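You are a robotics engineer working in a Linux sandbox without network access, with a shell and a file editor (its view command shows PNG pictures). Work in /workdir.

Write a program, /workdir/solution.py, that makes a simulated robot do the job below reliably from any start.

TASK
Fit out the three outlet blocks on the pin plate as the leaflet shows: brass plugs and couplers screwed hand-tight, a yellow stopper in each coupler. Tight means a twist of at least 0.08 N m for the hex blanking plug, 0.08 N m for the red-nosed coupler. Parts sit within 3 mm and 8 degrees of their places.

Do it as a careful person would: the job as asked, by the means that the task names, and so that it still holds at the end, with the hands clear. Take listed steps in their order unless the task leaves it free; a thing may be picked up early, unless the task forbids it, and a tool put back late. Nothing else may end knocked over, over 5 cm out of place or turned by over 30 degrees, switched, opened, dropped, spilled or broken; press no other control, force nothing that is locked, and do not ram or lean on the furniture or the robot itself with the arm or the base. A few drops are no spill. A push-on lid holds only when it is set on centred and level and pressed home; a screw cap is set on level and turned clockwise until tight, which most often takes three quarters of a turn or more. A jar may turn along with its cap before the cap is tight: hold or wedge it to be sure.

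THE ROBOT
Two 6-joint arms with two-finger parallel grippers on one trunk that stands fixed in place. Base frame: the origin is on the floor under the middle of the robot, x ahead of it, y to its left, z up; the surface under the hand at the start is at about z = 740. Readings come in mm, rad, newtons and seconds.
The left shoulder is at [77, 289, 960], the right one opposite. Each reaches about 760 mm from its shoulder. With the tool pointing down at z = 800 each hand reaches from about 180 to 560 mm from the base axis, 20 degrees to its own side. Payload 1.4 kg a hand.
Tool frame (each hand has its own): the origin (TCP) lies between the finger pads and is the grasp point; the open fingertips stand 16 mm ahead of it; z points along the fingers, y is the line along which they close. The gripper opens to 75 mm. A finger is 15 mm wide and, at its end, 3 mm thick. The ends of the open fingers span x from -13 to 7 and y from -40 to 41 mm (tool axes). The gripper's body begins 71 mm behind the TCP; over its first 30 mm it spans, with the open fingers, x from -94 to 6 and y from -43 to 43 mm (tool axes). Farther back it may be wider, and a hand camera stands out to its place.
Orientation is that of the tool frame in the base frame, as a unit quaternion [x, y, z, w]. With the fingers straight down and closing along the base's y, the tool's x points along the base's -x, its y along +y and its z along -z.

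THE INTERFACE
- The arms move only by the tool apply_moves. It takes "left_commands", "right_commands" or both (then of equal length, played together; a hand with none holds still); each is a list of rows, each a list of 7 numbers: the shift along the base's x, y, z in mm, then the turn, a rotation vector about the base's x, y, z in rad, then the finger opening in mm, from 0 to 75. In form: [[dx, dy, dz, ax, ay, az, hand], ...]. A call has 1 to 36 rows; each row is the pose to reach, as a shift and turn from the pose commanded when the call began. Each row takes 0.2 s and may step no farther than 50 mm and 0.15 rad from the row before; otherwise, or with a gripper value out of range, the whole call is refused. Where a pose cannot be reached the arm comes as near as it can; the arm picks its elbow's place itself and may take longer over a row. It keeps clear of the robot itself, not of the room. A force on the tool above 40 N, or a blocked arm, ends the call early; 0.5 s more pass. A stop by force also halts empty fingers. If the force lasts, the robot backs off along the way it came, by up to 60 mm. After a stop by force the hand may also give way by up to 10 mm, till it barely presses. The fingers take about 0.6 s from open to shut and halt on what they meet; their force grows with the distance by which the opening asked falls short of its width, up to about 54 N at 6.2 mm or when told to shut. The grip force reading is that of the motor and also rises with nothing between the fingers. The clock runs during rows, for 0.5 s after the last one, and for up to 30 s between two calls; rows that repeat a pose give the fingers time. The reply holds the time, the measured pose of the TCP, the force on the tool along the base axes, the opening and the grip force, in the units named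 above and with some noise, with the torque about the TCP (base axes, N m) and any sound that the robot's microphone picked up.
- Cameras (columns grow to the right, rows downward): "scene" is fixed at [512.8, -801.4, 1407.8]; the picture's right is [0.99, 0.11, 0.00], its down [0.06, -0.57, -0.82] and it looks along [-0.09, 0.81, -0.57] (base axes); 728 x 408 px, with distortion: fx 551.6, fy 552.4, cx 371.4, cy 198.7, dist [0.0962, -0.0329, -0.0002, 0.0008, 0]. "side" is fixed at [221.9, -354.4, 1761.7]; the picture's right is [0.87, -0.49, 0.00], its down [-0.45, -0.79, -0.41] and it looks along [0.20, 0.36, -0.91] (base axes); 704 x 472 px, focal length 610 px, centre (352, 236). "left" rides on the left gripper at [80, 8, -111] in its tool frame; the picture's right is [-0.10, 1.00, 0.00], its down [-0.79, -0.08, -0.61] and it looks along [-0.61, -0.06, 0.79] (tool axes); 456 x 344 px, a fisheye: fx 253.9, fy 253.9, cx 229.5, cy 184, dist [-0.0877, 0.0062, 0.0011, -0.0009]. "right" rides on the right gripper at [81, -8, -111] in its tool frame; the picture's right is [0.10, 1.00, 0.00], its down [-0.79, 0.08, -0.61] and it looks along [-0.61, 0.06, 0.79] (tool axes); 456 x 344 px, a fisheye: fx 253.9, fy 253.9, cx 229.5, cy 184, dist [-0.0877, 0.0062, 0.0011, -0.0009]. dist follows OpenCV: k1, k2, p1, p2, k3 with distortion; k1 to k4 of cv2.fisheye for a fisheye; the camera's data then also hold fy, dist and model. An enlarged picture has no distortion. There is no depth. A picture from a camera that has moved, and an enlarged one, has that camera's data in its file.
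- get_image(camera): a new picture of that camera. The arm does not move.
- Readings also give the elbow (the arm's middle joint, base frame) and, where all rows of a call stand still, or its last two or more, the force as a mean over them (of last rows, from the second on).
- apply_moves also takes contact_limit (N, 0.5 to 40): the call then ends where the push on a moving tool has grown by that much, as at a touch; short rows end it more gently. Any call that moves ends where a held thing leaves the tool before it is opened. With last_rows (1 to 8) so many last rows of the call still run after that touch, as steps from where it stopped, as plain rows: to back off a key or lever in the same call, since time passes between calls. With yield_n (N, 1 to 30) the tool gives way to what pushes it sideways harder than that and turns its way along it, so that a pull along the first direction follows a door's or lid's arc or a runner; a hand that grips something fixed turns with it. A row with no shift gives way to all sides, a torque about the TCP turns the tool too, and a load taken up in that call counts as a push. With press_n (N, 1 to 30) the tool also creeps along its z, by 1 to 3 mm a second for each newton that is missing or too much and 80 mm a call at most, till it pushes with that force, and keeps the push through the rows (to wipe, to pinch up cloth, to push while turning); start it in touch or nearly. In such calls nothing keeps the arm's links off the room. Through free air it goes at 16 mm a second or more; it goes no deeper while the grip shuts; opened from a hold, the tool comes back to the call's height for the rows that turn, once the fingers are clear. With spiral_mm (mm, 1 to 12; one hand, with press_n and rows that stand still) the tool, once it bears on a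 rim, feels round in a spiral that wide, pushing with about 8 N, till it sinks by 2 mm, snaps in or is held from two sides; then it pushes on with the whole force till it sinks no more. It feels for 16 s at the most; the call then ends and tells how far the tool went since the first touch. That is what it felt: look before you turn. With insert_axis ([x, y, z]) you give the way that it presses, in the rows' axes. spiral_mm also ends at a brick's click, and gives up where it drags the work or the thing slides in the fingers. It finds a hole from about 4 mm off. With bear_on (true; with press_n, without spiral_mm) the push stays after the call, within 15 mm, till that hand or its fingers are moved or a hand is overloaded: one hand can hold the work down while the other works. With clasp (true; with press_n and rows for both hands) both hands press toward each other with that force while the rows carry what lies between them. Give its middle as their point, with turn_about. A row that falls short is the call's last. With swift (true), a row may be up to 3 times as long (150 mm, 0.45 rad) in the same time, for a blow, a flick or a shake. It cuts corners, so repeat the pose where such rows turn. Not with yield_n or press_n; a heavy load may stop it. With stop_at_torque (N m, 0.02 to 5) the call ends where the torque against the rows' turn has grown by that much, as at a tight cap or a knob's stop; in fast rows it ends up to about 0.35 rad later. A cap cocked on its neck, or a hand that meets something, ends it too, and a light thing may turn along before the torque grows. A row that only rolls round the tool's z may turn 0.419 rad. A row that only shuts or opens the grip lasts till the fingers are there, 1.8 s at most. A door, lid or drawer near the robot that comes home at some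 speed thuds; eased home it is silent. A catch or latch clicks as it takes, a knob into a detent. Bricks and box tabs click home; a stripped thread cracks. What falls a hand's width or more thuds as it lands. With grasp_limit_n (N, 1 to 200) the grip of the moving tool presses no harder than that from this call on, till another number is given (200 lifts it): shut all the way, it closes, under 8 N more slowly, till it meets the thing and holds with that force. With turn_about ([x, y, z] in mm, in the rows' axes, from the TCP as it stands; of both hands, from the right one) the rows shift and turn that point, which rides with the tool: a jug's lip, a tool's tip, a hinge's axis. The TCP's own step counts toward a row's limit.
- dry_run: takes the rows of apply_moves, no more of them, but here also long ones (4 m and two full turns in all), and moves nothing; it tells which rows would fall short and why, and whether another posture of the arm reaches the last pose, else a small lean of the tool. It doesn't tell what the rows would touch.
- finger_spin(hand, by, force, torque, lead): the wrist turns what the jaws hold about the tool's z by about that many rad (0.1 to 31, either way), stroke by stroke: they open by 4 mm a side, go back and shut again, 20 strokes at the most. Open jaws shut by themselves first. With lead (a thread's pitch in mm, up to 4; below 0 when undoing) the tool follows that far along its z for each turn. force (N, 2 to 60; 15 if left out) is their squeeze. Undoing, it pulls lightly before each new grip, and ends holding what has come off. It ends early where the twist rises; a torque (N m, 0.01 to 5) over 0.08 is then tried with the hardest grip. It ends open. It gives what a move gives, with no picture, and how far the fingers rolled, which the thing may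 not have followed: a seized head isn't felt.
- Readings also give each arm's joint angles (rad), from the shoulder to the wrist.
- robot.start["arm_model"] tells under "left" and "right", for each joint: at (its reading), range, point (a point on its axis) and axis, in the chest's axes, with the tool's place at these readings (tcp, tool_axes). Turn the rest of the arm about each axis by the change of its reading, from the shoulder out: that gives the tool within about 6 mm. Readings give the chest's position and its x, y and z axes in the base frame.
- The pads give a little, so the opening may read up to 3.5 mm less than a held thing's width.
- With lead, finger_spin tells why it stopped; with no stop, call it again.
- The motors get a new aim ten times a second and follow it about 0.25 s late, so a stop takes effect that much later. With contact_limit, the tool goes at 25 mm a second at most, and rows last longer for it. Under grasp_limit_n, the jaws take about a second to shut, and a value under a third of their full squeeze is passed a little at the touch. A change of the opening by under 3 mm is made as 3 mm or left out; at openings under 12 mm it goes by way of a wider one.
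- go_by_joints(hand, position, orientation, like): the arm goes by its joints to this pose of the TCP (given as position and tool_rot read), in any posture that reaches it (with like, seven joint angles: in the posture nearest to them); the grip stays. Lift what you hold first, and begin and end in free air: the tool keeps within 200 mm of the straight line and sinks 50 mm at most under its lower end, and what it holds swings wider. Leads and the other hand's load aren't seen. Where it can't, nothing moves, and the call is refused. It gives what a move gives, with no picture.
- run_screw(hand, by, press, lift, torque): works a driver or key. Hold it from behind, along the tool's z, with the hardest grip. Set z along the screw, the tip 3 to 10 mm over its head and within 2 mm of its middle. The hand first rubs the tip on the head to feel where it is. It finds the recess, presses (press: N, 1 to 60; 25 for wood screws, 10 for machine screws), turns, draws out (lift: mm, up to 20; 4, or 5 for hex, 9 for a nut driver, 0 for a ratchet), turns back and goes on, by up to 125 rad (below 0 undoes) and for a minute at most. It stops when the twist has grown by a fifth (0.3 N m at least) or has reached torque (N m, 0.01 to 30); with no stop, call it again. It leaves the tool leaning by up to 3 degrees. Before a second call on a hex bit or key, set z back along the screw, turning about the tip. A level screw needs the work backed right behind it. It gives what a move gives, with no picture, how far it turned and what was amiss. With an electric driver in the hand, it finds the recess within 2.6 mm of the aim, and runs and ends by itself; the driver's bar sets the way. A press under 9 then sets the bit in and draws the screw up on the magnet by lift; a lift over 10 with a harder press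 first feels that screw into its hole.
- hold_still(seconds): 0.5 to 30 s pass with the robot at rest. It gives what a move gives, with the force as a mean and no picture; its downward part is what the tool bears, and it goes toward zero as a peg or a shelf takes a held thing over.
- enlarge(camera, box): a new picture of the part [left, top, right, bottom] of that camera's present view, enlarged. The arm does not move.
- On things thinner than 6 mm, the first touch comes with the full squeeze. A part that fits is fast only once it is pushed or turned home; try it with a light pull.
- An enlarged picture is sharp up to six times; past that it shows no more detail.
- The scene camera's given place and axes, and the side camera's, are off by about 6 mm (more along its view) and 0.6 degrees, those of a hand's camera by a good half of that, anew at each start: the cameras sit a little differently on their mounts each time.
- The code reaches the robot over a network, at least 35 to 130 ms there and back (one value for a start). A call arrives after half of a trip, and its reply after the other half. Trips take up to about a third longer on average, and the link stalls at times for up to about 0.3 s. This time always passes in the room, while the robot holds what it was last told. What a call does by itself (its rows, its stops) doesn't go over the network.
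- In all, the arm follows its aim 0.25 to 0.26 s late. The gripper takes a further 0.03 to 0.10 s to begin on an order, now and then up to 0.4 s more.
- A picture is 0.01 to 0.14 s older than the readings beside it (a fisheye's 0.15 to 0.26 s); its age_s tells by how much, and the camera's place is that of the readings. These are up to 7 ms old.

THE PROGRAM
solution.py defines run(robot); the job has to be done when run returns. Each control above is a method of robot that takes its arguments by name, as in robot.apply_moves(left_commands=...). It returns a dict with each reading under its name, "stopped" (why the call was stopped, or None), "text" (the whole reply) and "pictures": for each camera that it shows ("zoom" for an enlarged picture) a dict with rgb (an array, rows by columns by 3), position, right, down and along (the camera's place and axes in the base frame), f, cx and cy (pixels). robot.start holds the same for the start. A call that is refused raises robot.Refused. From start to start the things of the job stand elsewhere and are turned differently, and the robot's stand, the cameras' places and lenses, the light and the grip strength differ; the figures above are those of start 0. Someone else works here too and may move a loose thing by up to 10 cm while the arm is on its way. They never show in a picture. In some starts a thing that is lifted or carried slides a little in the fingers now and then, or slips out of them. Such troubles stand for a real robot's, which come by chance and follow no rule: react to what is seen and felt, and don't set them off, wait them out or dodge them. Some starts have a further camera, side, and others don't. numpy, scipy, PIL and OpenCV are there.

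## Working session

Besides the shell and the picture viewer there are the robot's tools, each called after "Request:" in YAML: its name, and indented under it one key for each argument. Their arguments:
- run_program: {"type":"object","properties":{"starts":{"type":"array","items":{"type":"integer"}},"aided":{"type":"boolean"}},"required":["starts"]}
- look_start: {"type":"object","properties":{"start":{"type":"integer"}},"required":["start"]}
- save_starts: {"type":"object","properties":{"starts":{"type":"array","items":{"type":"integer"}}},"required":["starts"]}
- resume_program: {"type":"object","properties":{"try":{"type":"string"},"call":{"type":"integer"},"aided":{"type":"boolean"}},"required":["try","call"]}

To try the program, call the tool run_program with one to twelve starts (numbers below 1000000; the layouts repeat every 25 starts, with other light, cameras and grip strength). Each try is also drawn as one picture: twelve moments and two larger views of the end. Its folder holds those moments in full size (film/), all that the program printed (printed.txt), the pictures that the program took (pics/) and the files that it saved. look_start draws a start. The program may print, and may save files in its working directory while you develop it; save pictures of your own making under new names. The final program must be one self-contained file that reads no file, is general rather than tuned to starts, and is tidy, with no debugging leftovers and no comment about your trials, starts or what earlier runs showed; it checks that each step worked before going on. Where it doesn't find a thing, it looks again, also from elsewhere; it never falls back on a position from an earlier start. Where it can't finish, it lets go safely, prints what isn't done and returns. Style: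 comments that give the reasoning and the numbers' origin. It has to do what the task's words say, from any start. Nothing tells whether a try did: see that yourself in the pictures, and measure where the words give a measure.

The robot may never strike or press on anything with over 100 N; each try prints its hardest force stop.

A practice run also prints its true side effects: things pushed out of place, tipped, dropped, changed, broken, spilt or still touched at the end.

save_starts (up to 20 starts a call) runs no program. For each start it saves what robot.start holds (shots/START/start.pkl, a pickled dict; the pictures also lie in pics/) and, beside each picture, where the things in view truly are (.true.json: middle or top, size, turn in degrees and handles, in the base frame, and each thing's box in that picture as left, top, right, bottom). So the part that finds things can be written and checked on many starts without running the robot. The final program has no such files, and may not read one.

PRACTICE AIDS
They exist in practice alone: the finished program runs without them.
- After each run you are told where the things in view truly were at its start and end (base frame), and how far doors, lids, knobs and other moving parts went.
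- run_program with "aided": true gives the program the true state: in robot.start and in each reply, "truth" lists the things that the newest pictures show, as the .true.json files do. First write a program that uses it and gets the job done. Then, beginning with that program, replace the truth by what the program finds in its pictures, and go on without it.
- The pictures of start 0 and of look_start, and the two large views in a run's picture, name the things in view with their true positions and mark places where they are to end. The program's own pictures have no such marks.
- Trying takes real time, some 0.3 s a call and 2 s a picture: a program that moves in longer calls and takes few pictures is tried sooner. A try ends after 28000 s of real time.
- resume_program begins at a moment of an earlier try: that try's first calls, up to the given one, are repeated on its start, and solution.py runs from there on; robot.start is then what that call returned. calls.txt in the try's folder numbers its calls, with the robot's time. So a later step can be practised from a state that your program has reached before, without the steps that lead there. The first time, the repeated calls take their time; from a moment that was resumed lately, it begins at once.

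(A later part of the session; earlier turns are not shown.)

View /tmp/kv.png

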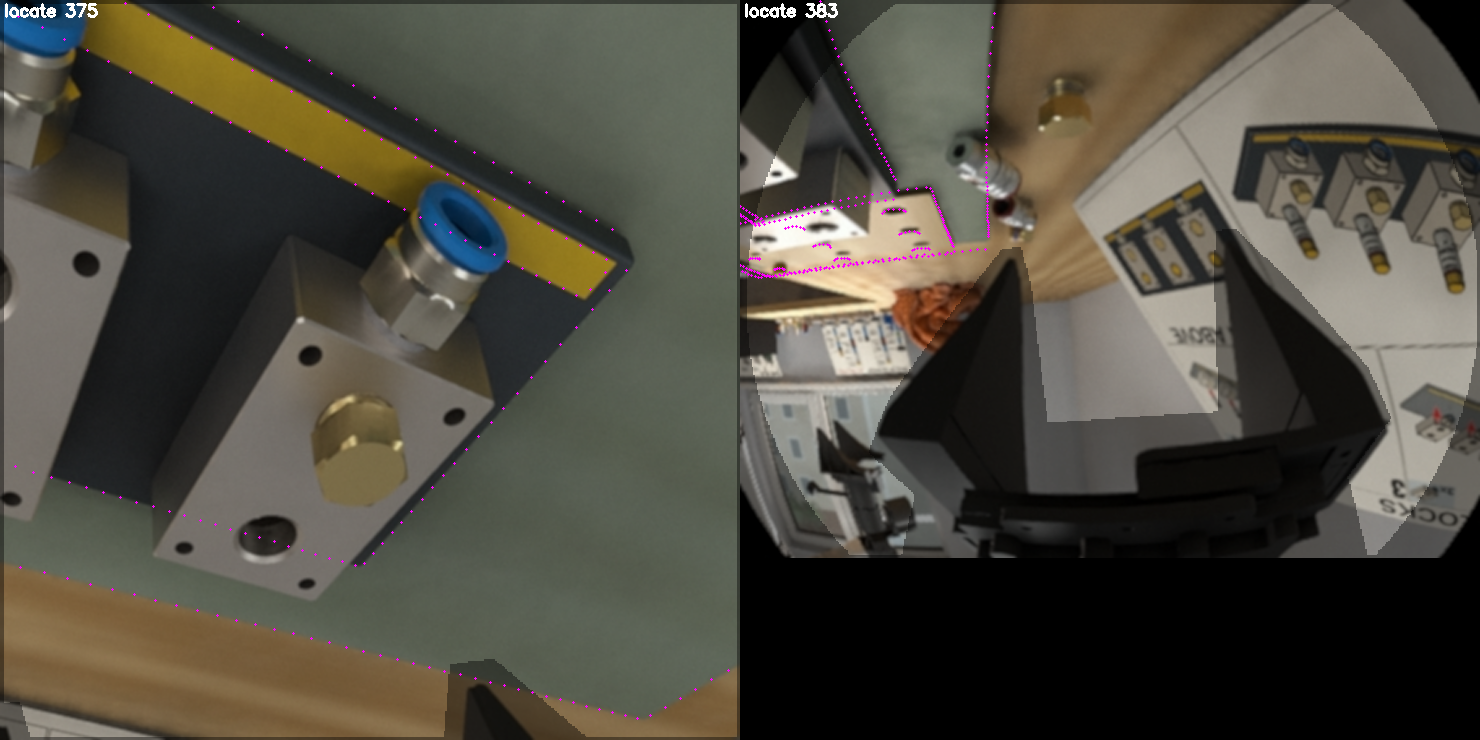

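```bash
cd /workdir && wc -l dev/src/* && cat dev/src/10_geometry* dev/src/20_pictures* dev/src/30_bench*
```

```text
  161 dev/src/10_geometry.py
  228 dev/src/20_pictures.py
   82 dev/src/30_bench.py
  139 dev/src/35_shapes.py
  139 dev/src/37_finding.py
  277 dev/src/40_arm.py
  161 dev/src/45_scene.py
  192 dev/src/50_planning.py
  504 dev/src/60_job.py
 1883 total
import cv2
import numpy as np
from scipy.spatial.transform import Rotation

# ---------------------------------------------------------------- geometry
# Lengths are in mm and angles in rad. Poses are 4x4 matrices; functions that take them also take stacks of them.

DEG = np.pi / 180
X, Y, Z = np.eye(3)


def unit(v):
    return v / (np.linalg.norm(v, axis=-1, keepdims=True) + 1e-12)


def rot(vector):
    vector = np.asarray(vector, float)
    if vector.ndim == 1:
        return cv2.Rodrigues(vector)[0]
    return Rotation.from_rotvec(vector.reshape(-1, 3)).as_matrix().reshape(vector.shape + (3,))


def rotvec(R):
    return Rotation.from_matrix(R).as_rotvec()


def pose(R=np.eye(3), p=(0, 0, 0)):
    R, p = np.asarray(R, float), np.asarray(p, float)
    T = np.zeros(np.broadcast_shapes(R.shape[:-2], p.shape[:-1]) + (4, 4))
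    T[..., :3, :3], T[..., :3, 3], T[..., 3, 3] = R, p, 1
    return T


def inv(T):
    R = np.swapaxes(T[..., :3, :3], -1, -2)
    return pose(R, -(R @ T[..., :3, 3:])[..., 0])


def apply(T, points):
    return np.asarray(points, float) @ np.swapaxes(T[..., :3, :3], -1, -2) + (T[..., None, :3, 3] if T.ndim > 2 else T[:3, 3])


def shifted(T, by):
    return pose(p=by) @ T


def turned(T, vector, about):
    """T turned by a rotation vector about a point."""
    R = rot(vector)
    return pose(R, about - R @ about) @ T


def placed(R, own, point):
    """The pose with the turn R that puts the body's point `own` on `point`."""
    return pose(R, point - R @ own)


def distance(a, b=0.0):
    return np.linalg.norm(a - b, axis=-1)


def ramp(value, low, high):
    return np.clip((value - low) / (high - low), 0, 1)


def lattice(*axes):
    return np.stack(np.meshgrid(*axes, indexing="ij"), -1).reshape(-1, len(axes)).astype(float)


def ring(angles):
    return np.stack([np.cos(angles), np.sin(angles), 0 * angles], -1)


def round_about(count):
    return np.arange(count) * 2 * np.pi / count


def step(x):
    """The small motion x = (shift, rotation vector) as a pose."""
    return pose(rot(x[3:]), x[:3])


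def gap(A, B):
    """The x for which A @ step(x) = B."""
    D = inv(A) @ B
    return np.r_[D[:3, 3], rotvec(D[:3, :3])]


def blend(A, B, share):
    return A @ step(gap(A, B) * share)


def wrap(angle, period=2 * np.pi):
    return (angle + period / 2) % period - period / 2


def heading(v):
    return np.arctan2(v[..., 1], v[..., 0])


def tool_turn(yaw, lean=0.0, cant=0.0):
    """Fingers down, pointing towards `yaw` by `lean` (the camera's side sinks), then canted about the tool's x."""
    yaw, lean, cant = (np.asarray(a, float)[..., None] for a in np.broadcast_arrays(yaw, lean, cant))
    return rot(yaw * Z) @ rot(-lean * Y) @ rot(cant * X) @ np.diag([-1.0, 1, -1])


def slopes(function, x, steps):
    """The value of a vector function and its Jacobian by differences."""
    value = function(x)
    return value, np.array([(function(x + d) - value) / d.sum() for d in np.diag(steps)]).T


class Trouble(Exception):
    """A step did not work."""


# ---------------------------------------------------------------- kinematics
# Link lengths as robot.start["arm_model"] gives them. The joint that the readings list third is fixed and left out.
# The elbow's lower limit is raised from the model's: at 0.24 rad the arm is straight.

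SIDE = {"left": 1, "right": -1}
UPPER_ARM, FOREARM, FOREARM_KINK, WRIST_LINK = 264.0, np.hypot(60, 245), np.arctan2(60, 245), 74.0
WRIST_IN_TOOL = np.array([-44.0, 0, -166.3])
JOINT_LOW = np.array([-2.58, -1.53, 0.48, -1.53, 0.04, -2.05])
JOINT_HIGH = np.array([3.01, 2.05, 3.05, 1.53, 3.10, 2.05])


def shoulder(side):
    return np.array([60.0, 300 * side, 960])


def forward(side, q):
    """The tool's pose at the joint angles q."""
    swing, sideways, roll = -side * q[..., :1], side * (np.pi / 2 - q[..., 4:5]), -side * q[..., 5:]
    angles, lengths = np.cumsum(q[..., 1:4], -1) - [0, FOREARM_KINK, 0], np.array([[UPPER_ARM], [FOREARM], [WRIST_LINK]])
    R = rot(swing * Z) @ rot(angles[..., 2:] * Y) @ rot(sideways * X) @ rot(roll * Z)
    wrist = shoulder(side) + ring(swing[..., 0]) * (20 + np.sin(angles) @ lengths) + Z * (np.cos(angles) @ lengths)
    return placed(R, WRIST_IN_TOOL, wrist)


def inverse(side, T):
    """Joint angles for tool poses, elbow up. Beyond reach, the elbow comes out under its limit."""
    x, z = T[..., :3, 0], T[..., :3, 2]
    wrist = T[..., :3, 3] + T[..., :3, :3] @ WRIST_IN_TOOL - shoulder(side)
    swing = heading(wrist)
    out = np.stack([np.cos(swing), np.sin(swing), 0 * swing], -1)
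    pitch = np.arctan2((z * out).sum(-1), z[..., 2]) % (2 * np.pi)
    sideways = np.arccos(np.clip(-side * (z * np.cross(Z, out)).sum(-1), -1, 1))
    unrolled = out * np.cos(pitch)[..., None] - Z * np.sin(pitch)[..., None]
    roll = -side * np.arctan2((x * np.cross(z, unrolled)).sum(-1), (x * unrolled).sum(-1))
    r = np.hypot(wrist[..., 0], wrist[..., 1]) - 20 - WRIST_LINK * np.sin(pitch)
    h = wrist[..., 2] - WRIST_LINK * np.cos(pitch)
    bend = np.arccos(np.clip((r * r + h * h - UPPER_ARM ** 2 - FOREARM ** 2) / (2 * UPPER_ARM * FOREARM), -1, 1))
    lift = np.arctan2(r, h) - np.arctan2(FOREARM * np.sin(bend), UPPER_ARM + FOREARM * np.cos(bend))
    elbow = bend + FOREARM_KINK
    return np.stack([-side * swing, lift, elbow, pitch - lift - elbow, sideways, roll], -1)


def joint_room(q):
    """How far the nearest joint is from its limit."""
    return np.minimum(q - JOINT_LOW, JOINT_HIGH - q).min(-1)


# ---------------------------------------------------------------- pictures and edge fitting
# Colours are handled as logarithms: the step between two materials is then the same under any exposure or cast.

STEEL, BRASS, RED, BLUE, YELLOW = range(5)
WAYS = 12  # of edges, over half a turn


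def shade(rgb):
    return np.log(np.asarray(rgb, np.float32) + 8)


class Picture:
    """One picture of a hand camera, with the camera's pose `eye` in the frame in which things are sought."""

    RIM = 0.89  # the fisheye's image circle, in focal lengths

    def __init__(self, data, eye):
        self.rgb = np.ascontiguousarray(data["rgb"], np.uint8)
        self.size = np.array(self.rgb.shape[1::-1])
        self.focal = np.array([data["f"], data.get("fy", data["f"])], float)
        self.centre = np.array([data["cx"], data["cy"]]) - 0.5  # given from a pixel's corner, used from its middle
        self.warp = np.r_[data["dist"][3::-1], 1] if data.get("model") == "fisheye" else None
        self.eye = eye
        self.shades = shade(cv2.GaussianBlur(self.rgb.astype(np.float32), (0, 0), 0.6))
        self.clear = np.ones(self.rgb.shape[:2], np.uint8)
        self.clear[[0, 1, -2, -1]] = self.clear[:, [0, 1, -2, -1]] = 0
        if self.warp is not None:
            self.clear[distance(self.grid(), self.centre) > self.RIM * self.focal[0]] = 0

    def pixels(self, points):
        """Where points, given in the camera's frame, show."""
        if self.warp is None:
            return points[..., :2] / np.maximum(points[..., 2:], 1e-2) * self.focal + self.centre
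        aside = np.hypot(points[..., 0], points[..., 1]) + 1e-9
        angle = np.minimum(np.arctan2(aside, points[..., 2]), 1.5)
        return points[..., :2] * (angle * np.polyval(self.warp, angle ** 2) / aside)[..., None] * self.focal + self.centre

    def project(self, points):
        return self.pixels((points - self.eye[:3, 3]) @ self.eye[:3, :3])

    def rays(self, pixels):
        flat = (np.asarray(pixels, float) - self.centre) / self.focal
        if self.warp is not None:
            angle = bent = np.linalg.norm(flat, axis=-1, keepdims=True) + 1e-9
            for _ in range(8):
                angle = bent / np.polyval(self.warp, angle ** 2)
            flat = flat * np.tan(angle) / bent
        return unit(np.concatenate([flat, np.ones_like(flat[..., :1])], -1)) @ self.eye[:3, :3].T

    def at_height(self, pixels, z):
        rays = self.rays(pixels)
        return self.eye[:3, 3] + rays * (z - self.eye[2, 3]) / np.minimum(rays[..., 2:], -1e-3)

    def scale(self, point):
        """Pixels per mm at a point."""
        return self.focal[0] / np.linalg.norm(point - self.eye[:3, 3])

    def hide(self, points):
        """Leaves out what the convex body with these points (camera's frame) covers."""
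        pixels = np.clip(self.pixels(points[points[:, 2] > 5]), -3000, 3000).astype(np.int32)
        if len(pixels):
            cv2.fillConvexPoly(self.clear, cv2.convexHull(pixels), 0)

    def grid(self):
        return np.indices(self.clear.shape)[::-1].transpose(1, 2, 0)

    def sees(self, pixels):
        return sample(self.clear, pixels, cv2.INTER_NEAREST, cv2.BORDER_CONSTANT) > 0

    def facing(self, point, radius, scale):
        """The surroundings of a point, redrawn at `scale` pixels per mm as if the camera looked straight at it."""
        sight = apply(inv(self.eye), point)
        turn = rot(unit(np.cross(Z, sight)) * np.arccos(unit(sight)[2]))
        half, focal = int(radius * scale), scale * distance(sight)
        v, u = np.indices((2 * half + 1, 2 * half + 1)) - half
        pixels = self.pixels(np.stack([u, v, np.full(u.shape, focal)], -1) @ turn.T)
        blur = 0.4 * self.focal[0] / focal
        rgb = sample(cv2.GaussianBlur(self.rgb, (0, 0), blur) if blur > 0.5 else self.rgb, pixels)
        patch = Picture({"rgb": rgb, "f": focal, "cx": half + 0.5, "cy": half + 0.5}, self.eye @ pose(turn))
        patch.clear &= self.sees(pixels)
        return patch

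    def tints(self):
        """How much each pixel looks like steel, brass, red, blue and yellow.

        Wood, the nearest background, has 0.2 to 0.4 more red than green and 0.35 to 0.6 more green than blue.
        """
        redder, yellower = (self.shades[..., i] - self.shades[..., i + 1] for i in (0, 1))
        warmth = redder + yellower
        red = ramp(redder - 0.5 * np.maximum(yellower, 0), 0.3, 0.6)
        blue = ramp(-warmth, 0.25, 0.6)
        yellow = ramp(yellower - 2 * np.maximum(redder - 0.3, 0), 0.8, 1.2)
        return np.array([ramp(warmth, 0.65, 0.3) * (1 - blue), ramp(warmth, 0.25, 0.5) * (1 - red) * (1 - 0.7 * yellow),
                         red, blue, yellow])

    def gradients(self):
        """The products xx, xy and yy of the shades' slopes."""
        dx, dy = (cv2.Sobel(self.shades, cv2.CV_32F, *order, scale=1 / 8) for order in ((1, 0), (0, 1)))
        return np.array([dx * dx, dx * dy, dy * dy]).sum(3) * cv2.erode(self.clear, None)

    def jumble(self, blur):
        """How strong the edges round each pixel are in their weakest direction: the grain of wood has but one."""
        xx, xy, yy = (cv2.GaussianBlur(product, (0, 0), blur) for product in self.gradients())
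        return np.sqrt(np.maximum((xx + yy) / 2 - np.hypot((xx - yy) / 2, xy), 0))

    def streaks(self, slack):
        """How much an edge runs within `slack` pixels of each pixel, for each of the WAYS, less the mean over all ways:
        a jumble of edges then counts no more than none."""
        xx, xy, yy = self.gradients()
        strength = ramp(np.sqrt(xx + yy), 0.02, 0.10)
        maps = []
        for c, s, _ in ring(round_about(WAYS) / 2).astype(np.float32):
            aligned = (c * c * xx + 2 * c * s * xy + s * s * yy) / (xx + yy + 1e-9)
            maps.append(cv2.GaussianBlur(cv2.dilate(strength * aligned ** 8, None, iterations=slack), (0, 0), 0.7))
        return np.array(maps) - np.mean(maps, 0)


def sample(image, pixels, method=cv2.INTER_LINEAR, border=cv2.BORDER_REPLICATE):
    flat = np.clip(pixels, -1e4, 1e4).astype(np.float32).reshape(-1, 2)
    padded = np.concatenate([flat, np.zeros((1024 - len(flat) % 1024, 2), np.float32)]).reshape(-1, 1024, 2)
    values = cv2.remap(image, padded, None, method, borderMode=border)
    return values.reshape(-1, *image.shape[2:])[:len(flat)].reshape(pixels.shape[:-1] + image.shape[2:])


# A model's edges are rows of: a point, the edge's direction, a direction that points outwards, and the step in
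# shade from inside to outside. A step of zero stands for any step, as round a shiny thing.

def edges(points, along, outwards, colour_step=(0, 0, 0)):
    return np.concatenate(np.broadcast_arrays(np.atleast_2d(points), along, outwards, colour_step), -1).astype(float)


def line_edges(a, b, outwards, spacing, colour_step=(0, 0, 0)):
    a, b = np.asarray(a, float), np.asarray(b, float)
    count = max(2, int(np.linalg.norm(b - a) / spacing))
    return edges(a + (b - a) * (np.arange(count)[:, None] + 0.5) / count, unit(b - a), outwards, colour_step)


def circle_edges(centre, radius, count, colour_step=(0, 0, 0)):
    outwards = ring(round_about(count))
    return edges(centre + radius * outwards, np.cross(Z, outwards), outwards, colour_step)


def moved_edges(T, rows):
    R = T[:3, :3].T
    return np.c_[apply(T, rows[:, :3]), rows[:, 3:6] @ R, rows[:, 6:9] @ R, rows[:, 9:]]


def across(picture, rows):
    """The pixels of edges given in the camera's frame, and their outward normals in the picture."""
    pixels = picture.pixels(rows[..., :3])
    along = picture.pixels(rows[..., :3] + 0.1 * rows[..., 3:6]) - pixels
    outwards = picture.pixels(rows[..., :3] + 0.1 * rows[..., 6:9]) - pixels
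    normals = unit(along[..., ::-1] * [1, -1])
    return pixels, normals * np.where((normals * outwards).sum(-1, keepdims=True) < 0, -1, 1)


# Shadows change brightness alone, so it counts for a quarter of a change in hue.
HUE = np.eye(3, dtype=np.float32) - 0.25
SHINY_STEP = 0.10  # the weakest step round a metal part that is well above the grain of wood and camera


def find_edges(picture, pixels, normals, colour_steps, reach):
    """Seeks each edge up to `reach` pixels along its normal. Gives which were found and how far off."""
    offsets = np.arange(-reach - 2, reach + 2.1, 0.5)
    lines = pixels[:, None] + offsets[:, None] * normals[:, None]
    shades = sample(picture.shades, lines)
    change = shades[:, 6:] - shades[:, :-6]
    wanted = colour_steps @ HUE
    size = np.linalg.norm(wanted, axis=1, keepdims=True)
    alike = ((change @ HUE) * unit(wanted)[:, None]).sum(2)
    coloured = np.minimum(alike / (size + 1e-6), 1.5) * (alike > 0.7 * np.linalg.norm(change @ HUE, axis=2))
    shiny = np.sqrt(np.linalg.norm(change, axis=2) / SHINY_STEP) * 0.22
    strength = np.where(size > 0, coloured, shiny) * picture.sees(lines[:, 3:-3])
    best = (strength * (1 - 0.3 * (offsets[3:-3] / reach) ** 2)).argmax(1)
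    row = np.arange(len(best))
    found = (strength[row, best] > 0.22) & (best > 1) & (best < strength.shape[1] - 2)
    # The fine place is the centre of the slope in plain intensity; in the logarithm it lies to the dark side.
    near = np.clip(best[:, None] + np.arange(-1, 8), 0, len(offsets) - 1)
    values = np.exp(shades[row[:, None], near])
    rise = values[:, -2:].mean(1) - values[:, :2].mean(1)
    weights = np.maximum((np.diff(values, axis=1) * rise[:, None]).sum(2), 0) ** 2 + 1e-9
    return found, ((offsets[near[:, :-1]] + 0.25) * weights).sum(1) / weights.sum(1)


class Fit:
    """Lays a model's edges on the pictures.

    `outline(eye)` gives the edges that show from a point in the model's frame. The model starts at the pose `guess`;
    the columns of `freedom` are the motions (see `step`) open to it, each of one standard deviation. `reaches` are
    the search widths in pixels, from coarse to fine. The result is `pose`, its `spread` (a covariance), and the `count`
    and `share` of the edges in view that lie on one in the picture.
    """

    def __init__(self, pictures, outline, guess, freedom, reaches, noise=0.5):
        u = np.zeros(freedom.shape[1])
        for reach in reaches:
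            self.pose = guess @ step(freedom @ u)
            matches, in_view = [], 0
            for picture in pictures:
                seen_from = inv(picture.eye) @ self.pose
                rows = outline(inv(seen_from)[:3, 3])
                pixels, normals = across(picture, moved_edges(seen_from, rows))
                visible = picture.sees(pixels) & (apply(seen_from, rows[:, :3])[:, 2] > 20)
                rows, pixels, normals = rows[visible], pixels[visible], normals[visible]
                found, offsets = find_edges(picture, pixels, normals, rows[:, 9:], reach)
                matches.append((picture, inv(picture.eye) @ guess, rows[found, :3],
                                (pixels + offsets[:, None] * normals)[found], normals[found]))
                in_view += len(rows)

            def misses(u):
                motion = step(freedom @ u)
                return np.concatenate([((picture.pixels(apply(T @ motion, points)) - targets) * normals).sum(1)
                                       for picture, T, points, targets, normals in matches])

            miss, J = slopes(misses, u, np.full(len(u), 1e-3))
            sigma, change = max(noise, (reach - 1.5) / 3), np.zeros(len(u))
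            for width in (2 * sigma, 1.4 * sigma, sigma, sigma, sigma, sigma):
                weights = 1 / (1 + ((miss + J @ change) / width) ** 2) ** 2 / width ** 2
                information = J.T @ (J * weights[:, None]) + np.eye(len(u))
                change = -np.linalg.solve(information, J.T @ (weights * miss) + u)
            u, miss = u + change, miss + J @ change
        self.pose = guess @ step(freedom @ u)
        self.spread = freedom @ np.linalg.solve(information, freedom.T)
        self.surprise = np.linalg.norm(u)
        self.count = int((np.abs(miss) < 2 * noise).sum())
        self.share = self.count / max(in_view, 1)


# ---------------------------------------------------------------- the bench
# All work is done in the board's frame: the origin is under the middle of the green board, x points from the plate's
# yellow stripe across the plate, z is the height over the floor. The sizes were measured in enlarged pictures.

TABLE_TOP, BOARD_TOP, RACK_TOP, PLATE_TOP = 740.0, 752.0, 758.0, 764.0
BOARD = (-150, 150, -330, 330)  # x from, x to, y from, y to
RACK = (-115, 115, -310, -150)
PLATE = (-13.3, 96.7, -135, 135)
STRIPE = (-11.1, -2.1, -130, 130)
RACK_HOLES = [(np.array([x, y, RACK_TOP]), radius) for x, radius in ((-85, 6.3), (0, 8.75), (85, 8.5))
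              for y in (-175, -230, -285)]
SEATS = [pose(p=(49.9, y, PLATE_TOP - 0.5)) for y in (-85, 0, 85)]  # where the blocks go: between the two pins of a pair

GREEN, WOOD, PALE_WOOD, SLATE, PAINT, METAL, HOLLOW = shade(
    [[135, 148, 118], [205, 155, 90], [225, 185, 125], [72, 78, 84], [235, 195, 50], [200, 195, 185], [45, 42, 38]])


def within(points, extent, inset=0.0):
    x, y = points[..., 0], points[..., 1]
    return (extent[0] + inset < x) & (x < extent[1] - inset) & (extent[2] + inset < y) & (y < extent[3] - inset)


def ground(points, inset=0.0):
    """The bench's height under points. `inset` draws its steps back."""
    on_rack = within(points, RACK, inset)
    if on_rack.any():
        on_rack &= np.all([distance(points[..., :2], centre[:2]) > radius + inset for centre, radius in RACK_HOLES], 0)
    return np.select([within(points, PLATE, inset), on_rack, within(points, BOARD, inset)],
                     [PLATE_TOP, RACK_TOP, BOARD_TOP], TABLE_TOP)


def slab_edges(extent, low, high, eye, spacing, colour_step, rounding=(0, 0)):
    """A slab's outline: the lower edge of the sides that face the eye, else the upper. Rounding draws them in."""
    x0, x1, y0, y1 = extent
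    corners = np.array([[x0, y0, 0], [x1, y0, 0], [x1, y1, 0], [x0, y1, 0]], float)
    rows = []
    for a, b in zip(corners, np.roll(corners, -1, 0)):
        outwards = np.cross(unit(b - a), Z)
        z, inset = (low, rounding[0]) if (eye - a) @ outwards > 0 else (high, rounding[1])
        side = line_edges(a + z * Z, b + z * Z, outwards, spacing, colour_step)
        normal = unit(np.cross(b - a, eye - side[0, :3]))
        side[:, :3] -= inset * normal * np.sign(normal @ outwards)
        rows.append(side)
    return np.concatenate(rows)


def bench_edges(eye):
    rows = [slab_edges(BOARD, TABLE_TOP, BOARD_TOP, eye, 8, WOOD - GREEN),
            slab_edges(RACK, BOARD_TOP, RACK_TOP, eye, 6, GREEN - PALE_WOOD, (0.5, -0.2)),
            slab_edges(PLATE, BOARD_TOP, PLATE_TOP, eye, 5, GREEN - SLATE, (1.2, 0.45)),
            slab_edges(STRIPE, PLATE_TOP + 0.2, PLATE_TOP + 0.2, eye, 4, SLATE - PAINT)]
    for centre, radius in RACK_HOLES:
        # Only the near rim of a hole borders on the green below it; the far one borders on its wall.
        rim = circle_edges(centre, radius, 14, PALE_WOOD - GREEN + 0.5)
        rows.append(rim[rim[:, 6:9] @ unit(eye - centre) > 0])
    return np.concatenate(rows)


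def yellowness(shades):
    return np.minimum(shades[..., 0], shades[..., 1]) - shades[..., 2]


def board_guesses(picture):
    """Poses of the board, in the picture's frame, that put its stripe on a long yellow streak with slate beside it."""
    blur = cv2.GaussianBlur(picture.shades, (0, 0), 6)
    streaks = (yellowness(picture.shades) > yellowness(blur) + 0.25) & (picture.clear > 0)
    count, labels, stats, _ = cv2.connectedComponentsWithStats(streaks.astype(np.uint8))
    for label in 1 + np.argsort(-stats[1:, cv2.CC_STAT_AREA])[:4]:
        points = picture.at_height(np.argwhere(labels == label)[:, ::-1], PLATE_TOP)
        middle = points.mean(0)
        along = np.linalg.svd(points - middle, full_matrices=False)[2][0]
        length = np.ptp(points @ along)
        if not 80 < length < 340:
            continue
        middle = middle + along * (np.max((points - middle) @ along) - length / 2)
        inwards = min((np.cross(along, Z), np.cross(Z, along)),
                      key=lambda way: np.median(sample(picture.shades, picture.project(points + 25 * way))))
        spare = max(0, STRIPE[3] - length / 2)
        for slide in np.unique([-spare, 0, spare]):
            yield pose(rot(heading(inwards) * Z), (middle + slide * along) * [1, 1, 0]) @ pose(p=-np.mean(STRIPE[:2]) * X)
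```

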